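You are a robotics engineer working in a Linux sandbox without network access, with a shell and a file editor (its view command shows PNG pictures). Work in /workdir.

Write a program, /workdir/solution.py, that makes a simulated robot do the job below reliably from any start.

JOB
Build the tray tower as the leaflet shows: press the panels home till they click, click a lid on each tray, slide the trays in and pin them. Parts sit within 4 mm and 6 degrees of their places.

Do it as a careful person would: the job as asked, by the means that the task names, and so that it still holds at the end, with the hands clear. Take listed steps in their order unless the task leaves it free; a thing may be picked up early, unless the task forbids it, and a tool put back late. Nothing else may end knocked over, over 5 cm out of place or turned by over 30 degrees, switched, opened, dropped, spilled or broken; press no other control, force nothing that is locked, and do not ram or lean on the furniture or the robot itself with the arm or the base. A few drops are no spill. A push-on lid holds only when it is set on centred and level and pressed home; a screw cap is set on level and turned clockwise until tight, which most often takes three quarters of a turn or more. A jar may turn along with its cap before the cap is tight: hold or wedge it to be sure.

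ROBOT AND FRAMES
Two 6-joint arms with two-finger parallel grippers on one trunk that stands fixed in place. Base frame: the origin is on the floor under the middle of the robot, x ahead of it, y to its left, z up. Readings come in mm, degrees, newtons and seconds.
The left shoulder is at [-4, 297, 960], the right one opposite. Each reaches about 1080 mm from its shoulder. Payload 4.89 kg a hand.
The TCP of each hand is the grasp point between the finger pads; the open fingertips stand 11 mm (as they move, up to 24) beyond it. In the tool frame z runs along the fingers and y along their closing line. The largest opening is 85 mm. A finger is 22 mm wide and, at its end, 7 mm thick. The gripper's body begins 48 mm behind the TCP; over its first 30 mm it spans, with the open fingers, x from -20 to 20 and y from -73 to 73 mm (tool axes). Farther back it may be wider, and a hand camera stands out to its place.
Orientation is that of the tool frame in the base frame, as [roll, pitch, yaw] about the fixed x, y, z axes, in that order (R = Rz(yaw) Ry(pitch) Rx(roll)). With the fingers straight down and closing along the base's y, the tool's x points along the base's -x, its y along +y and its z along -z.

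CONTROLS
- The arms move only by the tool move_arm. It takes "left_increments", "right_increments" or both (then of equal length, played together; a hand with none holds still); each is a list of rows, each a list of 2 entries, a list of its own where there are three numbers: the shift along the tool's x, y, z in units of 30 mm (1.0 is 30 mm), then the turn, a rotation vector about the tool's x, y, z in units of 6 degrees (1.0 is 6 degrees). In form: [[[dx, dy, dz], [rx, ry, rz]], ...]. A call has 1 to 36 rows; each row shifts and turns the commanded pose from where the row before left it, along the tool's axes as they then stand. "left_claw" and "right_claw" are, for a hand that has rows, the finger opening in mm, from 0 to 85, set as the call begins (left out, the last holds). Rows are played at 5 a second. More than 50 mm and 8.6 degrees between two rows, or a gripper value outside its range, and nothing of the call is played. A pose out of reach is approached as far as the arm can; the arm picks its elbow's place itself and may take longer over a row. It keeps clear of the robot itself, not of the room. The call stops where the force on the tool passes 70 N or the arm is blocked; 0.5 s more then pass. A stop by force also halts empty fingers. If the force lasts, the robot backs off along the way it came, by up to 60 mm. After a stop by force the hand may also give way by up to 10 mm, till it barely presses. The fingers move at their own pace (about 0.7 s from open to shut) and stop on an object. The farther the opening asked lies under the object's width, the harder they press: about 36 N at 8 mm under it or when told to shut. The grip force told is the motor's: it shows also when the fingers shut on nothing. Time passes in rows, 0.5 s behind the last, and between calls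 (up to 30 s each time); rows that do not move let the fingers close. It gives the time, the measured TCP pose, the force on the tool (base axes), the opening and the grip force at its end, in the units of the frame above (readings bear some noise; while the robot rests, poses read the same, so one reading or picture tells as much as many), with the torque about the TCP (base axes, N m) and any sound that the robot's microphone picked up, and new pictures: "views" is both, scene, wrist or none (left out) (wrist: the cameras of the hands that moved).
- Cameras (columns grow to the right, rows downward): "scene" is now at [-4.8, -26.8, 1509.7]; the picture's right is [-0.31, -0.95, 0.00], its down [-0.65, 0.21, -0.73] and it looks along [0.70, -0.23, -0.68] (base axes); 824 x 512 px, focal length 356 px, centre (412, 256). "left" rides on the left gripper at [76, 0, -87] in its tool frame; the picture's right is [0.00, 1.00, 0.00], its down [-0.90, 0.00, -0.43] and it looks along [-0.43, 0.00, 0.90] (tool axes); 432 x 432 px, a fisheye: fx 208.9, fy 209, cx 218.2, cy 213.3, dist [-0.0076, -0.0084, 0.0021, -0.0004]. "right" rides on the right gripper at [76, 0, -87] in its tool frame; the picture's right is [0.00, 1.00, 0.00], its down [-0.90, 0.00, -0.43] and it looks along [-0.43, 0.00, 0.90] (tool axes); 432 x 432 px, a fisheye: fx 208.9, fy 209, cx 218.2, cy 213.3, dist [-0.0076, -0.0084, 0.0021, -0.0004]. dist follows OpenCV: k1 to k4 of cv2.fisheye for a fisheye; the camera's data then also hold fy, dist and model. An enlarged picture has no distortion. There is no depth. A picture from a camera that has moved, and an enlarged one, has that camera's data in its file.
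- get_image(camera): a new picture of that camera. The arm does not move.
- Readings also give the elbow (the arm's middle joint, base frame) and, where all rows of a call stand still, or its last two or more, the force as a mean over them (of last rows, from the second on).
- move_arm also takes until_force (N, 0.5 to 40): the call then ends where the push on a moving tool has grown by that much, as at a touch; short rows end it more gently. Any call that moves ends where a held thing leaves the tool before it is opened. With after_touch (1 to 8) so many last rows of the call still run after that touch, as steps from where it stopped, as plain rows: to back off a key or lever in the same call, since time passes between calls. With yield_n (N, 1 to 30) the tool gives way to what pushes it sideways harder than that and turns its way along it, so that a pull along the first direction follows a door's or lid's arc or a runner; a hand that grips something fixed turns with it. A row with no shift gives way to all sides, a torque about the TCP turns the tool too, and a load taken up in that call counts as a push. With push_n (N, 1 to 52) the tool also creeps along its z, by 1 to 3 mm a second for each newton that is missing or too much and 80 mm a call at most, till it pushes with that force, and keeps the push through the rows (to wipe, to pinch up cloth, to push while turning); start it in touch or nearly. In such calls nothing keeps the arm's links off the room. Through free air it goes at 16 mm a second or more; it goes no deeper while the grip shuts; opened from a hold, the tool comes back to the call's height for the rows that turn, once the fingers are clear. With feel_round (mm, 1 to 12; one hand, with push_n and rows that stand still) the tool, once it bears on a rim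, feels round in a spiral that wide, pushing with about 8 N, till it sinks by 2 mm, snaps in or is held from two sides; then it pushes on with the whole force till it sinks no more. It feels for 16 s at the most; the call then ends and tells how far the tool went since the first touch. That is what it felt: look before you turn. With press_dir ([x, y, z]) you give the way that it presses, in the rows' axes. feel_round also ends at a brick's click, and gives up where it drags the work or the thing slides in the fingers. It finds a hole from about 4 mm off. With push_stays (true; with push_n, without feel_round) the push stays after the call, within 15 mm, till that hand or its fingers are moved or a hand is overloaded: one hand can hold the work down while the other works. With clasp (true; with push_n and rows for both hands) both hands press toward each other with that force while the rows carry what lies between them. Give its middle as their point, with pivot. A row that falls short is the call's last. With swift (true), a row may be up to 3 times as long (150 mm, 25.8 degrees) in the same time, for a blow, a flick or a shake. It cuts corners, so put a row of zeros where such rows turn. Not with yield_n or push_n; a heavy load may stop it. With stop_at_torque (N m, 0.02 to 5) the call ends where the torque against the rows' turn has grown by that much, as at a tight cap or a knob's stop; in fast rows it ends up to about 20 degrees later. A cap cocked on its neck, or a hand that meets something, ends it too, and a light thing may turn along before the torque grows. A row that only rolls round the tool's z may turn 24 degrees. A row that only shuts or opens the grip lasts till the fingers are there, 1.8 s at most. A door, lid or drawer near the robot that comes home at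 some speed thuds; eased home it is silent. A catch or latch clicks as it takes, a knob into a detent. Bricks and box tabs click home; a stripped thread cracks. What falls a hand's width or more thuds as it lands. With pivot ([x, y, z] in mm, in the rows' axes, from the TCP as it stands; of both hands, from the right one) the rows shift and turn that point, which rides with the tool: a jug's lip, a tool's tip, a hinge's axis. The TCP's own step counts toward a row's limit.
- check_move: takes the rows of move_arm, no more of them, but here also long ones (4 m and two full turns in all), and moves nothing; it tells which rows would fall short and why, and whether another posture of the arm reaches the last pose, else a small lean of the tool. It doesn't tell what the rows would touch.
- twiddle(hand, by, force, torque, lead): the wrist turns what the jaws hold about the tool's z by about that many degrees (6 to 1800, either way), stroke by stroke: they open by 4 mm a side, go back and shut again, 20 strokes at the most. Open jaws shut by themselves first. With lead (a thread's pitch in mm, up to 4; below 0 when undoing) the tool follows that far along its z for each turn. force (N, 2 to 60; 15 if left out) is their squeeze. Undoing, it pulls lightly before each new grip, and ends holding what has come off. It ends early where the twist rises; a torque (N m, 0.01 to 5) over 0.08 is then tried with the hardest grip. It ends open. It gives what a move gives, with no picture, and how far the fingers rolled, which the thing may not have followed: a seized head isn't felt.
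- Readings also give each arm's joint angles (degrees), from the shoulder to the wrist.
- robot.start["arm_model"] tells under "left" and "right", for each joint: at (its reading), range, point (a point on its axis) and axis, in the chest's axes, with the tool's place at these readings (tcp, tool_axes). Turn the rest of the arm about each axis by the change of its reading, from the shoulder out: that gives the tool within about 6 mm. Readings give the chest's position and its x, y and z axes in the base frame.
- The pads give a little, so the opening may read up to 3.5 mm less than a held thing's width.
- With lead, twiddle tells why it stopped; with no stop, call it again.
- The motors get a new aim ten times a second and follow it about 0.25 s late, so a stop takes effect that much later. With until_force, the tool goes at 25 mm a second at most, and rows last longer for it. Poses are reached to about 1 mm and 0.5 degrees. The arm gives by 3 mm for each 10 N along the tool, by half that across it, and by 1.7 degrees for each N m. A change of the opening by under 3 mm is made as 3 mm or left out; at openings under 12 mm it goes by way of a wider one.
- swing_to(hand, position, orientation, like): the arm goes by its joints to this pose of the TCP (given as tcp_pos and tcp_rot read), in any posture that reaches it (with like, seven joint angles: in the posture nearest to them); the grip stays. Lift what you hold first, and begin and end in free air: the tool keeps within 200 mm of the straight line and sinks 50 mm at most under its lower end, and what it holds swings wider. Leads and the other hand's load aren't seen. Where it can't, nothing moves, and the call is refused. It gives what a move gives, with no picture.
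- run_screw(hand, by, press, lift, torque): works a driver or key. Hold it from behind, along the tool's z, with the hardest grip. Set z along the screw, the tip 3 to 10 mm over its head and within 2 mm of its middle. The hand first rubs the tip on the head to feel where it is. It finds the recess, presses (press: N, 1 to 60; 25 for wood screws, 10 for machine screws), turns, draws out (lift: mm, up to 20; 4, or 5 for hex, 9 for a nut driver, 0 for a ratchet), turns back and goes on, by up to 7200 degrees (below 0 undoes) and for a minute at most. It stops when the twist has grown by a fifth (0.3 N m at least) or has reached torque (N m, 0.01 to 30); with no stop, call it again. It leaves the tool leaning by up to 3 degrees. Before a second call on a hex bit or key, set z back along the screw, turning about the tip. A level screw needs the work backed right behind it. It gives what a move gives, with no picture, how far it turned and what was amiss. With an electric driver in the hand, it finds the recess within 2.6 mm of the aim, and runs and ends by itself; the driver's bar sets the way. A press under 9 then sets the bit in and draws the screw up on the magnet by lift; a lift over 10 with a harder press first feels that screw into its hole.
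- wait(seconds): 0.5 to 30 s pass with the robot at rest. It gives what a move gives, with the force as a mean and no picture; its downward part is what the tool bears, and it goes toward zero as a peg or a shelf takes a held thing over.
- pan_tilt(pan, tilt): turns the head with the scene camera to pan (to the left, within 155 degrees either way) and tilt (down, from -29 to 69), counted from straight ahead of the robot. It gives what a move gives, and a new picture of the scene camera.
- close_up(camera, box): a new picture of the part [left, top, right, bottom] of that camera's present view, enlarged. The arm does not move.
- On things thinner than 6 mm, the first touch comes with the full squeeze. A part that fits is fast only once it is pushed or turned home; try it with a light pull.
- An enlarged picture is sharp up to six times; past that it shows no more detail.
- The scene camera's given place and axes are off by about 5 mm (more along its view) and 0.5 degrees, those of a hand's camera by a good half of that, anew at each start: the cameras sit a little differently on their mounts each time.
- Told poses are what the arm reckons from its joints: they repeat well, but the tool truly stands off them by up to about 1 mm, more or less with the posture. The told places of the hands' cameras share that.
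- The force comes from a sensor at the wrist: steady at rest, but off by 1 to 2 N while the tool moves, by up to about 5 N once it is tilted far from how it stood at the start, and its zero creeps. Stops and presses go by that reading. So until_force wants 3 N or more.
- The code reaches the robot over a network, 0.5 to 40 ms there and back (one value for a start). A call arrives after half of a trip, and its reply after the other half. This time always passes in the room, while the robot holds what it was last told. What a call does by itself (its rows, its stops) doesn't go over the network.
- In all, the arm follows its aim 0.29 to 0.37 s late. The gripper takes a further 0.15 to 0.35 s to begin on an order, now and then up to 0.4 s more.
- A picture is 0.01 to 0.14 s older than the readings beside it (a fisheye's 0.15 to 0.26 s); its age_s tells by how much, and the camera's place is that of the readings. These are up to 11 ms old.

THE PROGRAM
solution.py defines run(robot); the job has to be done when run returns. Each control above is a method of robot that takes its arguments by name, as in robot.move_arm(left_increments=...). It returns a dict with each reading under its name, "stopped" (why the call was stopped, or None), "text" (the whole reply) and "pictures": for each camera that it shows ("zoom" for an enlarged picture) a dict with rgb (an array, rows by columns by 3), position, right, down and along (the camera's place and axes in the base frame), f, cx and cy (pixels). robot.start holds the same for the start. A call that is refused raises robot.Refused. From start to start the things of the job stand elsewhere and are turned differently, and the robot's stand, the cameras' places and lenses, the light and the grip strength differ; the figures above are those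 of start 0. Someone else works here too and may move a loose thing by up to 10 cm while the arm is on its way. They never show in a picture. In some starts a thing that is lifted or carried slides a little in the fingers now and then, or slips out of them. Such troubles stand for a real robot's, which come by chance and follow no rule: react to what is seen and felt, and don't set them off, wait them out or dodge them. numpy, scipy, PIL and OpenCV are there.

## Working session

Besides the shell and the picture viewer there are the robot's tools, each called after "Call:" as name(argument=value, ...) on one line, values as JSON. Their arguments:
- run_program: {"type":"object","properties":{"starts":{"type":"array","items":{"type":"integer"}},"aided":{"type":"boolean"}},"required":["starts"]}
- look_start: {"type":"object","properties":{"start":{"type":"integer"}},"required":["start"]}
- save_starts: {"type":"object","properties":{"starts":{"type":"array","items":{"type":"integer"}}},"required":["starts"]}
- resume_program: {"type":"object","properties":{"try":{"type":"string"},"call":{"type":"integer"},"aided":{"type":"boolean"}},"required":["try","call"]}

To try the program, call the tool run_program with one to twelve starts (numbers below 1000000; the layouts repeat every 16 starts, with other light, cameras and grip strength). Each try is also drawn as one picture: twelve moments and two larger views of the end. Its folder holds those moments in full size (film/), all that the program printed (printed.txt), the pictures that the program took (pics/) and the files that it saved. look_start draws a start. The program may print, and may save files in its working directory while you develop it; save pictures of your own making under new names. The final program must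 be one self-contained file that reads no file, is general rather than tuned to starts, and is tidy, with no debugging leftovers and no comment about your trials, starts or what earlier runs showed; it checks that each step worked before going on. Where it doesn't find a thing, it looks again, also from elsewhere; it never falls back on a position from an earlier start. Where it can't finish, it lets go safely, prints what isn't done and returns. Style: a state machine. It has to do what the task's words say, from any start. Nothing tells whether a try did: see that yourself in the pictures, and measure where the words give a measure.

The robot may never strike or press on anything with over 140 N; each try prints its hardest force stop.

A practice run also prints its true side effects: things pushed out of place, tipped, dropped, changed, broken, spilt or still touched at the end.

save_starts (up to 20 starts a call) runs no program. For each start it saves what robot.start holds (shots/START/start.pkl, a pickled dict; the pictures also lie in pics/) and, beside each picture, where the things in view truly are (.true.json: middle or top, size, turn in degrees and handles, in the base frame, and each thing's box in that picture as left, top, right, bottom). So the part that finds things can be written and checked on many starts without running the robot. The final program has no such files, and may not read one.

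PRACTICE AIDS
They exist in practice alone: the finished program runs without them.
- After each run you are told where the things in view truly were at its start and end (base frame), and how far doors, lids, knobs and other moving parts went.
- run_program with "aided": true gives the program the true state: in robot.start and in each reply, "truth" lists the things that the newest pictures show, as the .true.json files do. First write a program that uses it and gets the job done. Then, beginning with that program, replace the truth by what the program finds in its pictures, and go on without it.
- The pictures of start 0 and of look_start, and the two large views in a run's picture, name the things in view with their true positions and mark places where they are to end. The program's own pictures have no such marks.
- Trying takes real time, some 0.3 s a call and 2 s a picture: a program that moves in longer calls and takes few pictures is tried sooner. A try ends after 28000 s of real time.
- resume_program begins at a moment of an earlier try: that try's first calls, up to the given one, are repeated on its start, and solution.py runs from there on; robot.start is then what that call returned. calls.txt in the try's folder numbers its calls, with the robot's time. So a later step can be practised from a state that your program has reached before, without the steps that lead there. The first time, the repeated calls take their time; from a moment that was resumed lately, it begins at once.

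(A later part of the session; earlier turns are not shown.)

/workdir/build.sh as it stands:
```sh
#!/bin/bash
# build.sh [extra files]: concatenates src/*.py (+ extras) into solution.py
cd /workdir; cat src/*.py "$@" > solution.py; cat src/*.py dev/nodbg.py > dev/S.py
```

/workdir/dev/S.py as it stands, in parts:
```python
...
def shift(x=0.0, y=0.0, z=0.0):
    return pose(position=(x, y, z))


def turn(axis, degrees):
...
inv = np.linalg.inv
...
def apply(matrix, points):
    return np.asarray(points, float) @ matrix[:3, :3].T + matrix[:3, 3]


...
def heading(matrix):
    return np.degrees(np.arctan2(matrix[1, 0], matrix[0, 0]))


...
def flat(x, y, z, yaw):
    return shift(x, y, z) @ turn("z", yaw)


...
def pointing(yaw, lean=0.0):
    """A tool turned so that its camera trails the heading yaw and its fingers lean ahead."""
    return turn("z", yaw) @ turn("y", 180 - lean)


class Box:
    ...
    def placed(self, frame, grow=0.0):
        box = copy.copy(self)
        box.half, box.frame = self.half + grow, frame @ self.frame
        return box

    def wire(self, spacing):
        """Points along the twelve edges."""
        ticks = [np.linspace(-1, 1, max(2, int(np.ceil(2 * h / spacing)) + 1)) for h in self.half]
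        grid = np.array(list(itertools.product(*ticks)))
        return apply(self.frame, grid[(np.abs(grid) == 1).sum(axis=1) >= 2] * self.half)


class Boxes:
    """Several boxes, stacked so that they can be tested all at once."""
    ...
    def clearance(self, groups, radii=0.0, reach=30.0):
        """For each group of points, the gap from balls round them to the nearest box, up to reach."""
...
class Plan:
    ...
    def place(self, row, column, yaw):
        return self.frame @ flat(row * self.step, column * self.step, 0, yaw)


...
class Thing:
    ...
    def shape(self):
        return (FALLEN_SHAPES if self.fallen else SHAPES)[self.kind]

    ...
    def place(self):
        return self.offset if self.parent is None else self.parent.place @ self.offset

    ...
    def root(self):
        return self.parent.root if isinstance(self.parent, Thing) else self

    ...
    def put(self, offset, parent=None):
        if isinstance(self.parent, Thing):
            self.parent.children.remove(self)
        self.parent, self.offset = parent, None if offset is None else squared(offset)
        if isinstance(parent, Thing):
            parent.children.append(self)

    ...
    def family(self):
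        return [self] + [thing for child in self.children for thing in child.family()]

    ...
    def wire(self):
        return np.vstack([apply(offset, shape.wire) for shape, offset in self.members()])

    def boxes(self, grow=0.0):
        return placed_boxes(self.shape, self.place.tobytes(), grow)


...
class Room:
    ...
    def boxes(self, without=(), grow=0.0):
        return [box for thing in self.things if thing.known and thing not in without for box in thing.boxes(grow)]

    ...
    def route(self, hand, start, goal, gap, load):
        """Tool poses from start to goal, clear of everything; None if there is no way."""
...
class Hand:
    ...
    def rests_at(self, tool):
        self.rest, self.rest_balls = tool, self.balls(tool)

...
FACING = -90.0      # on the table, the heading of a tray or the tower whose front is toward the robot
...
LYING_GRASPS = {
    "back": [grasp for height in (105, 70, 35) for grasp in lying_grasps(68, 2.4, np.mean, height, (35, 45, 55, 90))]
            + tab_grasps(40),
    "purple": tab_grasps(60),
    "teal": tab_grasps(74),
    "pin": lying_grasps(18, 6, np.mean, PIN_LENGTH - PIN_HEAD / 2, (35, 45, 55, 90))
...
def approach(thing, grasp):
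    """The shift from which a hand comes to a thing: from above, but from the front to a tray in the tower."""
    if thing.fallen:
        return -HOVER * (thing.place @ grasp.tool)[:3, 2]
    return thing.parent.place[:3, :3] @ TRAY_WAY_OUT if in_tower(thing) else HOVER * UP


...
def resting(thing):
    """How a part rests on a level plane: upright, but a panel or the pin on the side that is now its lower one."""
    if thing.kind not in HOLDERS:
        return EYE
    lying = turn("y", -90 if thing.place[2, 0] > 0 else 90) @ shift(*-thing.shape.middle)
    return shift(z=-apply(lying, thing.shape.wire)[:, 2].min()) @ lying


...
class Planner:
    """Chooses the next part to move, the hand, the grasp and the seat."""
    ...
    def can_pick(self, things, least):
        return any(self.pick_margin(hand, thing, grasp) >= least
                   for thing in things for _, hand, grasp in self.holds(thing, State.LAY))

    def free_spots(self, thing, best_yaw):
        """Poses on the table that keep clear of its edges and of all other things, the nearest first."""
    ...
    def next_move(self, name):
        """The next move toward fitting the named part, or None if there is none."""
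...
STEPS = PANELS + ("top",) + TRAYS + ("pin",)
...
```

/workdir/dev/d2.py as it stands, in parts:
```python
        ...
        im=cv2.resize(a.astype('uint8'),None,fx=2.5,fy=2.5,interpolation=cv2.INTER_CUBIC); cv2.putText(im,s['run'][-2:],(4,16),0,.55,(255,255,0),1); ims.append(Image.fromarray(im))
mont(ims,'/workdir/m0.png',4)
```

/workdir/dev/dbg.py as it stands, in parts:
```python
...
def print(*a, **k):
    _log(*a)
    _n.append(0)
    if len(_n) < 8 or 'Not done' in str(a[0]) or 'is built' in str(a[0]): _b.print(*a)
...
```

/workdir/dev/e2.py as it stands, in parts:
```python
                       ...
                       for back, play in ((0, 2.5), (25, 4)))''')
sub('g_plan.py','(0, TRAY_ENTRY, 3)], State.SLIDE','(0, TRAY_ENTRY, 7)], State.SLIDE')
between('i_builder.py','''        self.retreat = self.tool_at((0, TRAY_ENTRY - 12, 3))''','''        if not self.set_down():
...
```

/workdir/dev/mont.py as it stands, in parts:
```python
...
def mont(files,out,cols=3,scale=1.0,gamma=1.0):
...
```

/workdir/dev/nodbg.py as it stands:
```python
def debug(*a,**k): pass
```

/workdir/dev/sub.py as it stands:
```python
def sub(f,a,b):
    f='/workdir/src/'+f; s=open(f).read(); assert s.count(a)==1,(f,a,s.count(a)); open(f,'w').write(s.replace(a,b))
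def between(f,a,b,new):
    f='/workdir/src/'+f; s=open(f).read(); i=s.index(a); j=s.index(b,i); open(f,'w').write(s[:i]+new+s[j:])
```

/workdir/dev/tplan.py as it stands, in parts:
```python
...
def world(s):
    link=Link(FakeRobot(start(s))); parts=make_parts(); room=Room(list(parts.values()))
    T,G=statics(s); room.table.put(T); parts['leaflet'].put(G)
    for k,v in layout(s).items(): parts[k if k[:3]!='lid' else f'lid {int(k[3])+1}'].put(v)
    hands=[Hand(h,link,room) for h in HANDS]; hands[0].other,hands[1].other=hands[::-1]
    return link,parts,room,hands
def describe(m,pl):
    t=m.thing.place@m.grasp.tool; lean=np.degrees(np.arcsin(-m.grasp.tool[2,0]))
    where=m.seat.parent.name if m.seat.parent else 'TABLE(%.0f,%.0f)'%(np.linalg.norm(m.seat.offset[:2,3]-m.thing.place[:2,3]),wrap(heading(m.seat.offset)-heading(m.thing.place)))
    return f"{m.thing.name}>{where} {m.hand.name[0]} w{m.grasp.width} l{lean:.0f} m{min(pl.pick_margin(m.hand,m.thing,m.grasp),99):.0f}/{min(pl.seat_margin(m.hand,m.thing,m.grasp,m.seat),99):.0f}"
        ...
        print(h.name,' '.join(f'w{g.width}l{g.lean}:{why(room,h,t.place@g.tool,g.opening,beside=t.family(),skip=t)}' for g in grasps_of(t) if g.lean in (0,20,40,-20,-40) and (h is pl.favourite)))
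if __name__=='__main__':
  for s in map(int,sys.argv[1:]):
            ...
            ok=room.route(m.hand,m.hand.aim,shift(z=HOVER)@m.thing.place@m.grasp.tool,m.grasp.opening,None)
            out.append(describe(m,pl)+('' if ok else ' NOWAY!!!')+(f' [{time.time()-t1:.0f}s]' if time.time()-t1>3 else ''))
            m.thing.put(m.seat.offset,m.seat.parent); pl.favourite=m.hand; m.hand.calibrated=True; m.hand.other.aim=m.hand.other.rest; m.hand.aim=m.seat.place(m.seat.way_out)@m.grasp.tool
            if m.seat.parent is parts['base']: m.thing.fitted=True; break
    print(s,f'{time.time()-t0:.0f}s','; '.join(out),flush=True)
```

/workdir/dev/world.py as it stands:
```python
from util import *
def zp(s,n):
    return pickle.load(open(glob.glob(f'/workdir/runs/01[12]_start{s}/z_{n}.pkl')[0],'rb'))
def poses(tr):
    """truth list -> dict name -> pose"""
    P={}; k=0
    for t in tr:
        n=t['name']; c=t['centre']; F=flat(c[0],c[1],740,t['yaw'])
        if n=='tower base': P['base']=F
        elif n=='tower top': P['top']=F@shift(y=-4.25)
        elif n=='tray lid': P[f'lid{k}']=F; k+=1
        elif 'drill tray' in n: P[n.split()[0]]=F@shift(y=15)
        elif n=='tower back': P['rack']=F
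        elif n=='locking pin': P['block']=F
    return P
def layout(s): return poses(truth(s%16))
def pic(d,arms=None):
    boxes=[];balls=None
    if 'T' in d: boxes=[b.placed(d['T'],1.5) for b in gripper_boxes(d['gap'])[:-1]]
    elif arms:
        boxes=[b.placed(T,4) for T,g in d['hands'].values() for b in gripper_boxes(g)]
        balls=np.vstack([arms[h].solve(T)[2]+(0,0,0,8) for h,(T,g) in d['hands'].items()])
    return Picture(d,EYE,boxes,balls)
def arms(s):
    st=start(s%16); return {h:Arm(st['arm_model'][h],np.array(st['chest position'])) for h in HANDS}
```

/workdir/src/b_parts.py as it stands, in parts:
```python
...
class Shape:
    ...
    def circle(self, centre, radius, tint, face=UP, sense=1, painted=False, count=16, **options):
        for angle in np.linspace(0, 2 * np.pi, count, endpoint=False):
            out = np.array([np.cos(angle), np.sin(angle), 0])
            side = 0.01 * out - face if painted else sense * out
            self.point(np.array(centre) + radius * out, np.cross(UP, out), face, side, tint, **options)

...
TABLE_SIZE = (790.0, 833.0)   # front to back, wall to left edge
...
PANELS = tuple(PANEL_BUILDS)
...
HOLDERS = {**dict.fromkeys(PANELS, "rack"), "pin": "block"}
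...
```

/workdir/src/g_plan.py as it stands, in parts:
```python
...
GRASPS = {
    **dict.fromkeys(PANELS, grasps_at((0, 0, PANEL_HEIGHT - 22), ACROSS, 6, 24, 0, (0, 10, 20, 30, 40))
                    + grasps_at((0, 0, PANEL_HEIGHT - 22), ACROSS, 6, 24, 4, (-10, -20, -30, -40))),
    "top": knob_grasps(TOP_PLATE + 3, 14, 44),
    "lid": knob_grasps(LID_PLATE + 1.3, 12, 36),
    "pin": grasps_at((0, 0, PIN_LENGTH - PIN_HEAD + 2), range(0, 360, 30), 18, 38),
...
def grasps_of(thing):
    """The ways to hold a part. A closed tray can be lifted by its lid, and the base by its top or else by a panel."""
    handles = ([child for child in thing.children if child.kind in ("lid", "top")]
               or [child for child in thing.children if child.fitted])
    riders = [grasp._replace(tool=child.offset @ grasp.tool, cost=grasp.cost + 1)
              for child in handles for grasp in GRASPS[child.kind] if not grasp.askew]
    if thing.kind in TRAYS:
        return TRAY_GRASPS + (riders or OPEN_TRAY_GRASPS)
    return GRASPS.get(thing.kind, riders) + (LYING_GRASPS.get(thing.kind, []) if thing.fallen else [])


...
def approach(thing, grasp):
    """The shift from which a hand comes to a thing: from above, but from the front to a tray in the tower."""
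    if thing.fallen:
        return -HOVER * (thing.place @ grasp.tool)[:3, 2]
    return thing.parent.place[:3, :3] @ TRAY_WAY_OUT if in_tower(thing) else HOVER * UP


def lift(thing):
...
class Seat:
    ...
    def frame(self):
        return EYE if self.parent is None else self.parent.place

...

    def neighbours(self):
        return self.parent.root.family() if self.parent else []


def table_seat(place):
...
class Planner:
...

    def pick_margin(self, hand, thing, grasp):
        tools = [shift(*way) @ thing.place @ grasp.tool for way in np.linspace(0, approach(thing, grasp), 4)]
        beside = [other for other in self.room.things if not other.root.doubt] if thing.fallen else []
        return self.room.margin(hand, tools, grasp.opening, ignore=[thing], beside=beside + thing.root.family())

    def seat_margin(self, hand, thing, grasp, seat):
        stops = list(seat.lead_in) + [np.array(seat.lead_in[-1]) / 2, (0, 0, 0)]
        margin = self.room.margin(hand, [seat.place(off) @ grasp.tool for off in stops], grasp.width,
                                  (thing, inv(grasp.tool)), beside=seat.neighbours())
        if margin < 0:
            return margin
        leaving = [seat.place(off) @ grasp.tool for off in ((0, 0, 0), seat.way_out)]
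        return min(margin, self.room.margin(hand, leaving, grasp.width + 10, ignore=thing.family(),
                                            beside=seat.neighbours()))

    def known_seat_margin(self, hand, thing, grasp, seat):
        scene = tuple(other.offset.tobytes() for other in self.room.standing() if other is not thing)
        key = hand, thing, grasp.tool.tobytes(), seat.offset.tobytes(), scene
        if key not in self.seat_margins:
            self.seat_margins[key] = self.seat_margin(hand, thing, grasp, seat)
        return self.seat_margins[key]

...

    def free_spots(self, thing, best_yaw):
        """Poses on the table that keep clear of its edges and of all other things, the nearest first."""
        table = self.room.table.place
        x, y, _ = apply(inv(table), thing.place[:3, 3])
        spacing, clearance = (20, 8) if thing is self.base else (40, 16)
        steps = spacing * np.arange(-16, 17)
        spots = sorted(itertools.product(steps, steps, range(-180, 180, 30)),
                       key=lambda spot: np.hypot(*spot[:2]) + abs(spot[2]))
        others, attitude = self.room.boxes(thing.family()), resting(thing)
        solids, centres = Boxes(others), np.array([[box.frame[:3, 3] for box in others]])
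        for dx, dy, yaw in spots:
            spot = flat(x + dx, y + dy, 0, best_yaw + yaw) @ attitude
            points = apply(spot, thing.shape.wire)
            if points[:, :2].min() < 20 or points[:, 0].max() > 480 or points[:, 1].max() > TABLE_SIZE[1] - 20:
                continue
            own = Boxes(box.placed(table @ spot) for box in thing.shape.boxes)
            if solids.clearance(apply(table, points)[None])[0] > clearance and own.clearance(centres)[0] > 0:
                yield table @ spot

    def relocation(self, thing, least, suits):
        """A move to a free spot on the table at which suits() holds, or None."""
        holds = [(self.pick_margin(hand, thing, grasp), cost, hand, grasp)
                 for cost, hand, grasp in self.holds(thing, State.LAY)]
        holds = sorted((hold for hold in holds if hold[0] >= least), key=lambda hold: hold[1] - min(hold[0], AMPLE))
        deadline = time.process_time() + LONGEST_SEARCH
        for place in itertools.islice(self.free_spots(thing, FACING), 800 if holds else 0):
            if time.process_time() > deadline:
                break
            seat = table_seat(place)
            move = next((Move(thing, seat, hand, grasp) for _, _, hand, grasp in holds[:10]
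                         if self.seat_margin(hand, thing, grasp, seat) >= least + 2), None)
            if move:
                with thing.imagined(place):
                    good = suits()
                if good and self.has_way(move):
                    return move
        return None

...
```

```bash
cd /workdir/dev && cat > tfall.py <<'EOF'
from tplan import *
from multiprocessing import Pool
def setup(s):
    link,parts,room,hands=world(s); T=room.table.place
    for h,out,off,z in ((hands[0],380,55 if heading(T)>20 else 30,1200),(hands[1],380,8,1200)):
        P=flat(h.foot[0],h.foot[1],z,heading(T)+off)@shift(x=out); y=apply(inv(T),P[:3,3])[1]; P=T@shift(y=max(0,230-y))@inv(T)@P
        h.rests_at(shift(*P[:3,3])@pointing(heading(T))); h.aim=h.rest
    pl=Planner(room,parts,hands); pl.favourite=min(hands,key=lambda h:np.linalg.norm(h.foot-apply(T,(200,330,0)))); pl.favourite.calibrated=True
    return parts,room,hands,pl
def do(m,pl):
    m.thing.put(m.seat.offset,m.seat.parent); m.thing.fallen=m.seat.parent is None and m.thing.kind in HOLDERS
    pl.favourite=m.hand; m.hand.calibrated=True
    if m.seat.parent is pl.base: m.thing.fitted=True
def drop(t,room,rng,pl):
    a=t.place[:3,3]; b=pl.base.place[:3,3]; others=Boxes(room.boxes([t])); t.fallen=True
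    g=np.array(list(itertools.product((-3,3),np.linspace(-1,1,12)*t.shape.boxes[0].half[1],np.linspace(0,132,18)))); g=np.vstack([g,t.shape.wire])
    while True:
        c=a+(b-a)*rng.uniform(0,1)+rng.normal(size=3)*60
        t.put(turn('y',rng.choice([90,-90]) if t.kind!='pin' else -90)); P=flat(c[0],c[1],740+2.7*(t.kind=='pin'),rng.uniform(-180,180))@resting(t)
        q=apply(inv(room.table.place)@P,g)
        if q[:,1].min()<3 or q[:,0].min()<10 or q[:,1].max()>833: continue
        for z in (0,18):
            if others.clearance(apply(shift(z=z)@P,g)[None])[0]>-.1:
                if z and others.clearance(apply(shift(z=z-6)@P,t.shape.middle)[None,None])[0]>6: break
                t.put(shift(z=z)@P); return z
def job(a):
    s,name,seed=a; rng=np.random.default_rng([s,seed,len(name)]); parts,room,hands,pl=setup(s)
    for n in STEPS[:STEPS.index(name)]:
        while not parts[n].fitted: do(pl.next_move(n),pl)
    t=parts[name]; z=drop(t,room,rng,pl); out=f'{s} {name} {seed} z{z} up{t.place[2,0]:+.0f}: '; t0=time.time()
    for k in range(5):
        m=pl.next_move(name)
        if m is None: out+='NONE!!! '+('' if not pl.can_pick([t],0) else 'canpick'); break
        ok=room.route(m.hand,m.hand.aim,shift(*approach(m.thing,m.grasp))@m.thing.place@m.grasp.tool,m.grasp.opening,None)
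        out+=describe(m,pl).replace(' l',f' a{m.grasp.lean} l',1)+('' if ok else ' NOWAY!!!')+'; '; do(m,pl)
        if t.fitted: break
    return out+f' {time.time()-t0:.0f}s'
if __name__=='__main__':
    with Pool(2) as P:
        for l in P.imap(job,[(s,n,int(sys.argv[1])) for n in sys.argv[2:] for s in range(16)]): print(l,flush=True)
EOF
timeout 560 python3 tfall.py 0 back purple teal pin
```

```text
0 back 0 z18 up+1: back>base r w68 a45 l45 m24/30;  0s
1 back 0 z0 up-1: back>base a45 l w68 l45 m25/30;  0s
2 back 0 z18 up-1: back>base r w68 a35 l35 m20/30;  0s
3 back 0 z18 up+1: NONE!!! canpick 2s
4 back 0 z18 up-1: back>base r w68 a55 l55 m28/28;  0s
5 back 0 z18 up+1: NONE!!!  2s
6 back 0 z18 up-1: back>base r w68 a35 l35 m30/30;  0s
7 back 0 z18 up+1: back>rack r w30 a45 l45 m4/30; back>base r w6 a10 l10 m29/30;  1s
8 back 0 z18 up+1: back>base r w68 a35 l-35 m20/23;  0s
9 back 0 z18 up+1: NONE!!! canpick 2s
10 back 0 z18 up+1: back>base r w68 a35 l35 m7/11;  0s
11 back 0 z18 up-1: back>base r w68 a35 l35 m30/30;  0s
12 back 0 z18 up+1: NONE!!! canpick 1s
13 back 0 z18 up+1: back>rack r w30 a45 l-45 m8/20; back>base r w6 a0 l0 m30/30;  2s
14 back 0 z18 up+1: back>base r w68 a35 l35 m9/7;  0s
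15 back 0 z18 up+1: back>base a35 l w68 l-35 m20/30;  0s
0 purple 0 z18 up+1: NONE!!! canpick 1s
1 purple 0 z18 up-1: NONE!!! canpick 1s
2 purple 0 z18 up-1: purple>base r w30 a30 l30 m14/28;  0s
3 purple 0 z18 up+1: purple>base r w30 a45 l-45 m4/30;  0s
4 purple 0 z18 up-1: purple>base r w30 a37 l-37 m28/26;  0s
5 purple 0 z18 up-1: purple>TABLE(264,-6) r w60 a75 l75 m28/7; purple>base r w30 a37 l37 m14/28;  1s
6 purple 0 z18 up+1: NONE!!! canpick 1s
7 purple 0 z18 up+1: purple>TABLE(343,-110) r w60 a75 l75 m30/19; purple>base r w30 a37 l37 m12/30;  1s
8 purple 0 z18 up+1: NONE!!! canpick 1s
9 purple 0 z18 up-1: NONE!!! canpick 1s
10 purple 0 z18 up-1: NONE!!! canpick 1s
11 purple 0 z18 up+1: NONE!!! canpick 1s
12 purple 0 z18 up+1: purple>base r w30 a37 l37 m27/30;  0s
13 purple 0 z18 up-1: NONE!!! canpick 1s
14 purple 0 z18 up+1: purple>TABLE(142,-154) r w60 a75 l75 m30/20; purple>base r w30 a45 l45 m3/30;  2s
15 purple 0 z18 up-1: purple>base a45 l w30 l45 m0/16;  1s
0 teal 0 z18 up+1: NONE!!! canpick 1s
1 teal 0 z18 up+1: teal>base a45 l w30 l45 m16/16;  0s
2 teal 0 z18 up+1: teal>rack a45 l w30 l-45 m16/28; teal>base a10 l w6 l10 m30/23;  1s
3 teal 0 z18 up+1: NONE!!! canpick 1s
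4 teal 0 z18 up-1: NONE!!! canpick 1s
5 teal 0 z18 up+1: teal>TABLE(229,-179) r w30 a90 l90 m16/8; teal>base r w30 a37 l37 m14/28;  1s
6 teal 0 z18 up+1: teal>base r w30 a37 l-37 m16/28;  1s
7 teal 0 z18 up-1: teal>TABLE(201,40) r w74 a75 l75 m30/20; teal>base r w30 a37 l37 m12/18;  1s
8 teal 0 z18 up+1: NONE!!! canpick 1s
9 teal 0 z18 up-1: NONE!!! canpick 1s
10 teal 0 z18 up-1: NONE!!! canpick 1s
11 teal 0 z18 up+1: NONE!!! canpick 1s
12 teal 0 z18 up-1: teal>base a45 l w30 l45 m16/30;  1s
13 teal 0 z18 up-1: NONE!!! canpick 2s
14 teal 0 z18 up-1: NONE!!! canpick 2s
15 teal 0 z18 up+1: NONE!!! canpick 1s
0 pin 0 z0 up+1: pin>TABLE(70,-93) r w6 a90 l90 m28/19; pin>block a45 l w6 l45 m12/30; pin>base r w18 a0 l0 m30/16;  22s
1 pin 0 z0 up+1: pin>block a35 l w18 l35 m15/30; pin>base a0 l w18 l0 m28/16 NOWAY!!!;  4s
2 pin 0 z0 up+1: pin>block a45 l w18 l45 m18/30; pin>base r w18 a0 l0 m30/16;  7s
3 pin 0 z18 up+1: pin>block r w18 a35 l35 m20/30; pin>base r w18 a0 l0 m30/16;  3s
4 pin 0 z18 up+1: pin>base r w18 a40 l40 m30/12;  2s
5 pin 0 z0 up+1: pin>block r w18 a55 l55 m12/30; pin>base r w18 a0 l0 m30/16;  4s
6 pin 0 z18 up+1: pin>TABLE(81,-45) r w18 a90 l-90 m8/9; pin>block r w18 a55 l55 m15/30; pin>base r w18 a0 l0 m30/16;  13s
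7 pin 0 z0 up+1: pin>block a55 l w18 l55 m16/24; pin>base a0 l w18 l0 m30/11;  7s
8 pin 0 z0 up+1: pin>block r w18 a35 l35 m18/30; pin>base r w18 a0 l0 m30/16;  3s
9 pin 0 z18 up+1: pin>TABLE(81,-135) r w18 a90 l90 m20/9; pin>block r w18 a55 l55 m15/30; pin>base r w18 a0 l0 m30/16;  13s
10 pin 0 z0 up+1: pin>TABLE(107,98) r w6 a90 l90 m30/18; pin>block a45 l w6 l45 m20/30; pin>base r w18 a0 l0 m30/16;  24s
11 pin 0 z18 up+1: pin>TABLE(117,-72) r w18 a90 l90 m20/9; pin>block a55 l w18 l55 m15/22; pin>base r w18 a0 l0 m30/16;  19s
12 pin 0 z18 up+1: pin>TABLE(185,45) a90 l w6 l90 m1/17; pin>block a45 l w6 l45 m12/30; pin>base r w18 a0 l0 m30/16;  29s
13 pin 0 z0 up+1: pin>TABLE(106,-166) r w18 a90 l90 m25/9; pin>block r w18 a55 l55 m15/22; pin>base r w18 a0 l0 m30/16;  14s
14 pin 0 z0 up+1: pin>block a35 l w18 l35 m15/30; pin>base a0 l w18 l0 m30/16;  7s
15 pin 0 z0 up+1: pin>block a35 l w18 l35 m18/30; pin>base a0 l w18 l0 m30/16;  3s
```

```bash
cd /workdir/dev && cat > topv.py <<'EOF'
from tfall import *
def topview(room,label,extra=()):
    im=np.full((400,440,3),235,'uint8'); Ti=inv(room.table.place)
    def px(p): q=apply(Ti,p); return np.c_[430-q[:,1]/2,330-q[:,0]/2].astype(np.int32)
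    cv2.polylines(im,[px(apply(room.table.place,[(0,0,0),(790,0,0),(790,833,0),(0,833,0)]))],True,(0,0,0))
    for t in room.things:
        if t.known:
            for b in t.boxes(): cv2.polylines(im,[cv2.convexHull(px(b.wire(1000)))],True,(255,0,0) if t.fallen else (0,0,200))
            if t.fallen: cv2.circle(im,tuple(px(apply(t.place,[(0,0,135)]))[0].tolist()),4,(255,0,0),-1)
    for p in extra: cv2.circle(im,tuple(px(np.array([p]))[0].tolist()),3,(0,150,0),-1)
    cv2.putText(im,label,(4,16),0,.5,(0,0,0),1); return Image.fromarray(im)
if __name__=='__main__':
    ims=[]
    for a in sys.argv[1:]:
        s,name,seed=a.split(','); s=int(s); seed=int(seed); rng=np.random.default_rng([s,seed,len(name)]); parts,room,hands,pl=setup(s)
        for n in STEPS[:STEPS.index(name)]:
            while not parts[n].fitted: do(pl.next_move(n),pl)
        t=parts[name]; drop(t,room,rng,pl); spots=list(pl.free_spots(t,FACING))
        print(a,len(spots),[(g.lean,why(room,h,t.place@g.tool,g.opening,beside=room.things,skip=t)) for h in [pl.favourite] for g in LYING_GRASPS[name][:12] if (t.place@g.tool)[2,2]<0 and (t.place@g.tool)[2,0]>0])
        ims.append(topview(room,a,[h.foot for h in hands]+[apply(p,t.shape.middle) for p in spots]))
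    mont(ims,'/workdir/m0.png',4)
EOF
python3 topv.py 3,back,0 5,back,0 0,purple,0 1,purple,0 6,purple,0 8,purple,0 9,teal,0 13,teal,0
```

```text
3,back,0 2 [(90, 'purple-16'), (35, 'reach-40'), (45, 'purple-24'), (55, 'purple-24')]
5,back,0 40 [(35, 'reach-317'), (45, 'reach-277'), (55, 'reach-234'), (90, 'reach-85')]
0,purple,0 0 [(30, 'pin-52'), (37, 'pin-32'), (45, 'pin-4')]
1,purple,0 0 [(30, 'joint-29'), (37, 'joint-17'), (45, 'joint-17')]
6,purple,0 0 [(30, 'reach-261'), (37, 'reach-234'), (45, 'reach-201')]
8,purple,0 2 [(30, 'back-20'), (37, 'back-20'), (45, 'back-16')]
9,teal,0 0 [(30, 'purple-37'), (37, 'purple-37'), (45, 'purple-41')]
13,teal,0 4 [(30, 'back-24'), (37, 'back-24'), (45, 'back-24')]
```

View /workdir/m0.png

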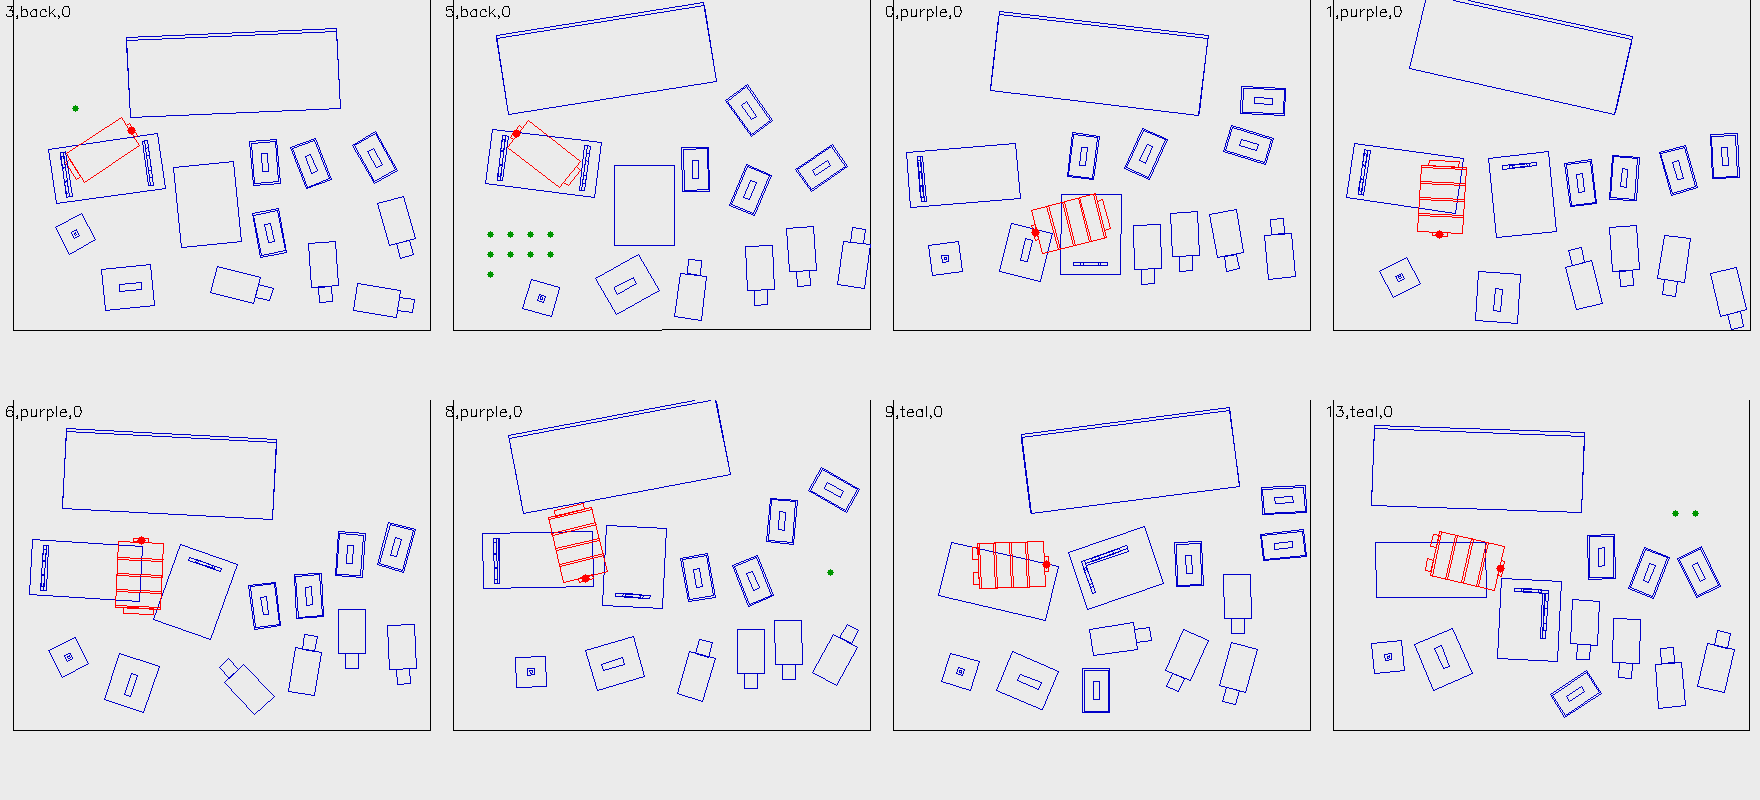

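```bash
cd /workdir/dev && python3 - <<'EOF'
from sub import *
between('g_plan.py','    def free_spots(self, thing, best_yaw):','    def relocation(self','''    def free_spots(self, thing, best_yaw):
        """Poses that keep clear of the table's edges and of all other things, the nearest first.

        They are on the table; but a part that lies flat may also go on top of the rack or the base.
        """
        table, lying = self.room.table.place, thing.kind in HOLDERS
        x, y, _ = apply(inv(table), thing.place[:3, 3])
        spacing, clearance = (20, 7) if lying or thing is self.base else (40, 16)
        steps = spacing * np.arange(-16, 17)
        spots = sorted(itertools.product(steps, steps, range(-180, 180, 30)),
                       key=lambda spot: np.hypot(*spot[:2]) + abs(spot[2]) * (not lying))
        others, attitude = self.room.boxes(thing.family()), resting(thing)
        solids, centres = Boxes(others), np.array([[box.frame[:3, 3] for box in others]])
        decks = [deck.boxes()[0] for deck in (self.parts["rack"], self.base) if deck.known and thing.kind in PANELS]
        for dx, dy, yaw in spots:
            spot = table @ flat(x + dx, y + dy, 0, best_yaw + yaw)
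            height = max([0] + [2 * deck.half[2] for deck in decks
                                if np.all(np.abs(apply(inv(deck.frame), spot[:3, 3])[:2]) < deck.half[:2] - 36)])
            spot = shift(z=height) @ spot @ attitude
            points = apply(inv(table) @ spot, thing.shape.wire)
            if points[:, :2].min() < 20 or points[:, 0].max() > 480 or points[:, 1].max() > TABLE_SIZE[1] - 20:
                continue
            own = Boxes(box.placed(spot) for box in thing.shape.boxes)
            if (solids.clearance(apply(shift(z=clearance * bool(height)) @ table, points)[None])[0] > clearance - 0.5
                    and own.clearance(centres)[0] > 1):
                yield spot

''')
sub('g_plan.py','''    return GRASPS.get(thing.kind, riders) + (LYING_GRASPS.get(thing.kind, []) if thing.fallen else [])
''','''    if thing.fallen:
        return [grasp for grasp in GRASPS[thing.kind] + LYING_GRASPS.get(thing.kind, [])
                if (thing.place @ grasp.tool)[2, 2] < -0.45]
    return GRASPS.get(thing.kind, riders)
''')
sub('g_plan.py','''        beside = [other for other in self.room.things if not other.root.doubt] if thing.fallen else []
        return self.room.margin(hand, tools, grasp.opening, ignore=[thing], beside=beside + thing.root.family())
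''','''        return self.room.margin(hand, tools, grasp.opening, ignore=[thing], beside=self.bed(thing) + thing.root.family())
''')
sub('g_plan.py','''    def pick_margin(self''','''    def bed(self, thing):
        """The things that a fallen one may rest on, so that the hand has to come close to them."""
        return [other for other in self.room.things if thing.fallen and not other.root.doubt]

    def pick_margin(self''')
between('g_plan.py','''        stops = list(seat.lead_in)''','''    def known_seat_margin''','''        stops = list(seat.lead_in) + [np.array(seat.lead_in[-1]) / 2, (0, 0, 0)]
        beside = seat.parent.root.family() if seat.parent else self.bed(thing)
        margin = self.room.margin(hand, [seat.place(off) @ grasp.tool for off in stops], grasp.width,
                                  (thing, inv(grasp.tool)), beside=beside)
        if margin < 0:
            return margin
        leaving = [seat.place(off) @ grasp.tool for off in ((0, 0, 0), seat.way_out)]
        return min(margin, self.room.margin(hand, leaving, grasp.width + 10, ignore=thing.family(), beside=beside))

''')
sub('g_plan.py','''
    def neighbours(self):
        return self.parent.root.family() if self.parent else []
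''','')
EOF
cd ..; ./build.sh dev/dbg.py; cd dev; timeout 570 python3 tfall.py 0 back purple teal pin
```

```text
0 back 0 z18 up+1: back>base r w68 a45 l45 m24/30;  0s
1 back 0 z0 up-1: back>base a45 l w68 l45 m25/30;  0s
2 back 0 z18 up-1: back>base r w68 a35 l35 m20/30;  0s
3 back 0 z18 up+1: NONE!!! canpick 92s
4 back 0 z18 up-1: back>base r w68 a55 l55 m28/28;  0s
5 back 0 z18 up+1: NONE!!!  1s
6 back 0 z18 up-1: back>base r w68 a35 l35 m30/30;  0s
7 back 0 z18 up+1: back>rack r w30 a45 l45 m4/30; back>base r w6 a10 l10 m29/30;  0s
8 back 0 z18 up+1: back>base r w68 a35 l-35 m20/23;  0s
9 back 0 z18 up+1: back>TABLE(26,-117) r w40 a75 l75 m16/12 NOWAY!!!; back>base a37 l w30 l37 m24/30;  6s
10 back 0 z18 up+1: back>base r w68 a35 l35 m7/11;  0s
11 back 0 z18 up-1: back>base r w68 a35 l35 m30/30;  0s
12 back 0 z18 up+1: back>TABLE(144,-152) r w68 a90 l90 m28/12; back>rack r w68 a55 l55 m28/15; back>base r w6 a-40 l-40 m16/19;  1s
13 back 0 z18 up+1: back>rack r w30 a45 l-45 m8/20; back>base r w6 a0 l0 m30/30;  1s
14 back 0 z18 up+1: back>base r w68 a35 l35 m9/7;  0s
15 back 0 z18 up+1: back>base a35 l w68 l-35 m20/30;  0s
0 purple 0 z18 up+1: purple>TABLE(64,-66) r w60 a75 l75 m30/30; purple>base r w30 a37 l37 m19/30;  1s
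1 purple 0 z18 up-1: purple>TABLE(91,4) a90 l w30 l-90 m30/10; purple>base a45 l w30 l45 m8/16;  1s
2 purple 0 z18 up-1: purple>base r w30 a30 l30 m14/28;  0s
3 purple 0 z18 up+1: purple>base r w30 a45 l-45 m4/30;  0s
4 purple 0 z18 up-1: purple>base r w30 a37 l-37 m28/26;  0s
5 purple 0 z18 up-1: purple>TABLE(45,-6) r w60 a75 l75 m28/15; purple>base a45 l w30 l45 m6/16;  1s
6 purple 0 z18 up+1: purple>TABLE(130,76) r w60 a75 l75 m30/16; purple>base r w30 a37 l37 m14/30;  1s
7 purple 0 z18 up+1: purple>TABLE(104,40) r w60 a75 l75 m30/30; purple>base r w30 a45 l45 m12/30;  0s
8 purple 0 z18 up+1: purple>TABLE(102,-153) r w30 a90 l-90 m30/30; purple>rack r w30 a37 l37 m27/30; purple>base r w6 a0 l0 m10/24;  1s
9 purple 0 z18 up-1: purple>TABLE(106,45) r w60 a75 l75 m24/20; purple>base r w30 a37 l37 m30/28;  0s
10 purple 0 z18 up-1: purple>TABLE(135,-172) a105 l w30 l75 m16/30; purple>base a45 l w30 l45 m30/16;  3s
11 purple 0 z18 up+1: purple>TABLE(93,-72) r w60 a90 l90 m30/6; purple>base r w30 a37 l37 m17/30;  1s
12 purple 0 z18 up+1: purple>base r w30 a37 l37 m27/30;  0s
13 purple 0 z18 up-1: purple>TABLE(138,70) r w30 a90 l90 m16/28; purple>base r w30 a45 l45 m17/16;  4s
14 purple 0 z18 up+1: purple>TABLE(64,-154) r w60 a75 l75 m30/27; purple>base r w30 a30 l30 m15/30;  0s
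15 purple 0 z18 up-1: purple>TABLE(120,118) a75 l w60 l75 m24/16; purple>base a37 l w30 l37 m20/28;  1s
0 teal 0 z18 up+1: teal>TABLE(88,114) a75 l w74 l75 m28/12; teal>base r w30 a37 l37 m13/28;  0s
1 teal 0 z18 up+1: teal>base a45 l w30 l45 m16/16;  0s
2 teal 0 z18 up+1: teal>rack a45 l w30 l-45 m16/28; teal>base a10 l w6 l10 m30/23;  0s
3 teal 0 z18 up+1: teal>TABLE(32,-175) r w30 a90 l90 m16/8; teal>base r w30 a37 l37 m12/28;  0s
4 teal 0 z18 up-1: teal>TABLE(133,101) r w30 a105 l75 m8/20; teal>base r w30 a30 l30 m18/30;  0s
5 teal 0 z18 up+1: teal>TABLE(16,-179) r w30 a90 l90 m16/24; teal>base r w30 a37 l37 m13/28;  0s
6 teal 0 z18 up+1: teal>base r w30 a37 l-37 m16/28;  0s
7 teal 0 z18 up-1: teal>TABLE(169,40) r w74 a75 l75 m30/30; teal>rack r w30 a45 l45 m29/30; teal>base r w6 a20 l20 m30/22;  1s
8 teal 0 z18 up+1: teal>TABLE(149,41) r w74 a75 l-75 m30/13; teal>base a45 l w30 l-45 m11/16;  3s
9 teal 0 z18 up-1: teal>TABLE(48,90) r w74 a75 l-75 m30/13; teal>base r w30 a45 l-45 m30/10;  0s
10 teal 0 z18 up-1: teal>TABLE(111,161) r w74 a75 l75 m30/30; teal>base r w30 a30 l30 m16/30;  0s
11 teal 0 z18 up+1: teal>TABLE(84,18) r w74 a75 l75 m17/18; teal>base r w30 a37 l37 m16/28;  2s
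12 teal 0 z18 up-1: teal>base a45 l w30 l45 m16/30;  1s
13 teal 0 z18 up-1: NONE!!! canpick 3s
14 teal 0 z18 up-1: teal>TABLE(64,26) r w74 a75 l75 m30/30; teal>base r w30 a30 l30 m15/30;  0s
15 teal 0 z18 up+1: teal>TABLE(64,25) a90 l w30 l90 m30/12; teal>base a30 l w30 l30 m12/28;  0s
0 pin 0 z0 up+1: pin>TABLE(70,-93) r w6 a90 l90 m28/19; pin>block a45 l w6 l45 m12/30; pin>base r w18 a0 l0 m30/16;  4s
1 pin 0 z0 up+1: pin>block a35 l w18 l35 m15/30; pin>base a0 l w18 l0 m28/16 NOWAY!!!;  1s
2 pin 0 z0 up+1: pin>block a45 l w18 l45 m18/30; pin>base r w18 a0 l0 m30/16;  2s
3 pin 0 z18 up+1: pin>block r w18 a35 l35 m20/30; pin>base r w18 a0 l0 m30/16;  1s
4 pin 0 z18 up+1: pin>base r w18 a40 l40 m30/12;  0s
5 pin 0 z0 up+1: pin>block r w18 a55 l55 m12/30; pin>base r w18 a0 l0 m30/16;  1s
6 pin 0 z18 up+1: pin>TABLE(81,-45) r w18 a90 l-90 m8/9; pin>block r w18 a55 l55 m15/30; pin>base r w18 a0 l0 m30/16;  5s
7 pin 0 z0 up+1: pin>block a55 l w18 l55 m16/24; pin>base a0 l w18 l0 m30/11;  2s
8 pin 0 z0 up+1: pin>block r w18 a35 l35 m18/30; pin>base r w18 a0 l0 m30/16;  1s
9 pin 0 z18 up+1: pin>TABLE(70,-135) r w6 a90 l90 m28/19; pin>block r w18 a45 l45 m6/30 NOWAY!!!; pin>base r w18 a0 l0 m30/16;  3s
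10 pin 0 z0 up+1: pin>TABLE(70,98) r w18 a90 l90 m23/9; pin>block r w18 a55 l55 m15/23; pin>base r w18 a0 l0 m30/16;  2s
11 pin 0 z18 up+1: pin>TABLE(21,-72) r w18 a90 l90 m20/9; pin>block r w18 a55 l55 m15/30; pin>base r w18 a0 l0 m30/16;  2s
12 pin 0 z18 up+1: pin>TABLE(75,45) a90 l w6 l-90 m1/8; pin>block r w6 a45 l45 m21/30; pin>base r w18 a0 l0 m30/16;  7s
13 pin 0 z0 up+1: pin>TABLE(70,-166) r w18 a90 l90 m25/9; pin>block r w18 a55 l55 m13/22; pin>base r w18 a0 l0 m30/16;  3s
14 pin 0 z0 up+1: pin>block a35 l w18 l35 m15/30; pin>base a0 l w18 l0 m30/16;  1s
15 pin 0 z0 up+1: pin>block a35 l w18 l35 m18/30; pin>base a0 l w18 l0 m30/16;  1s
```

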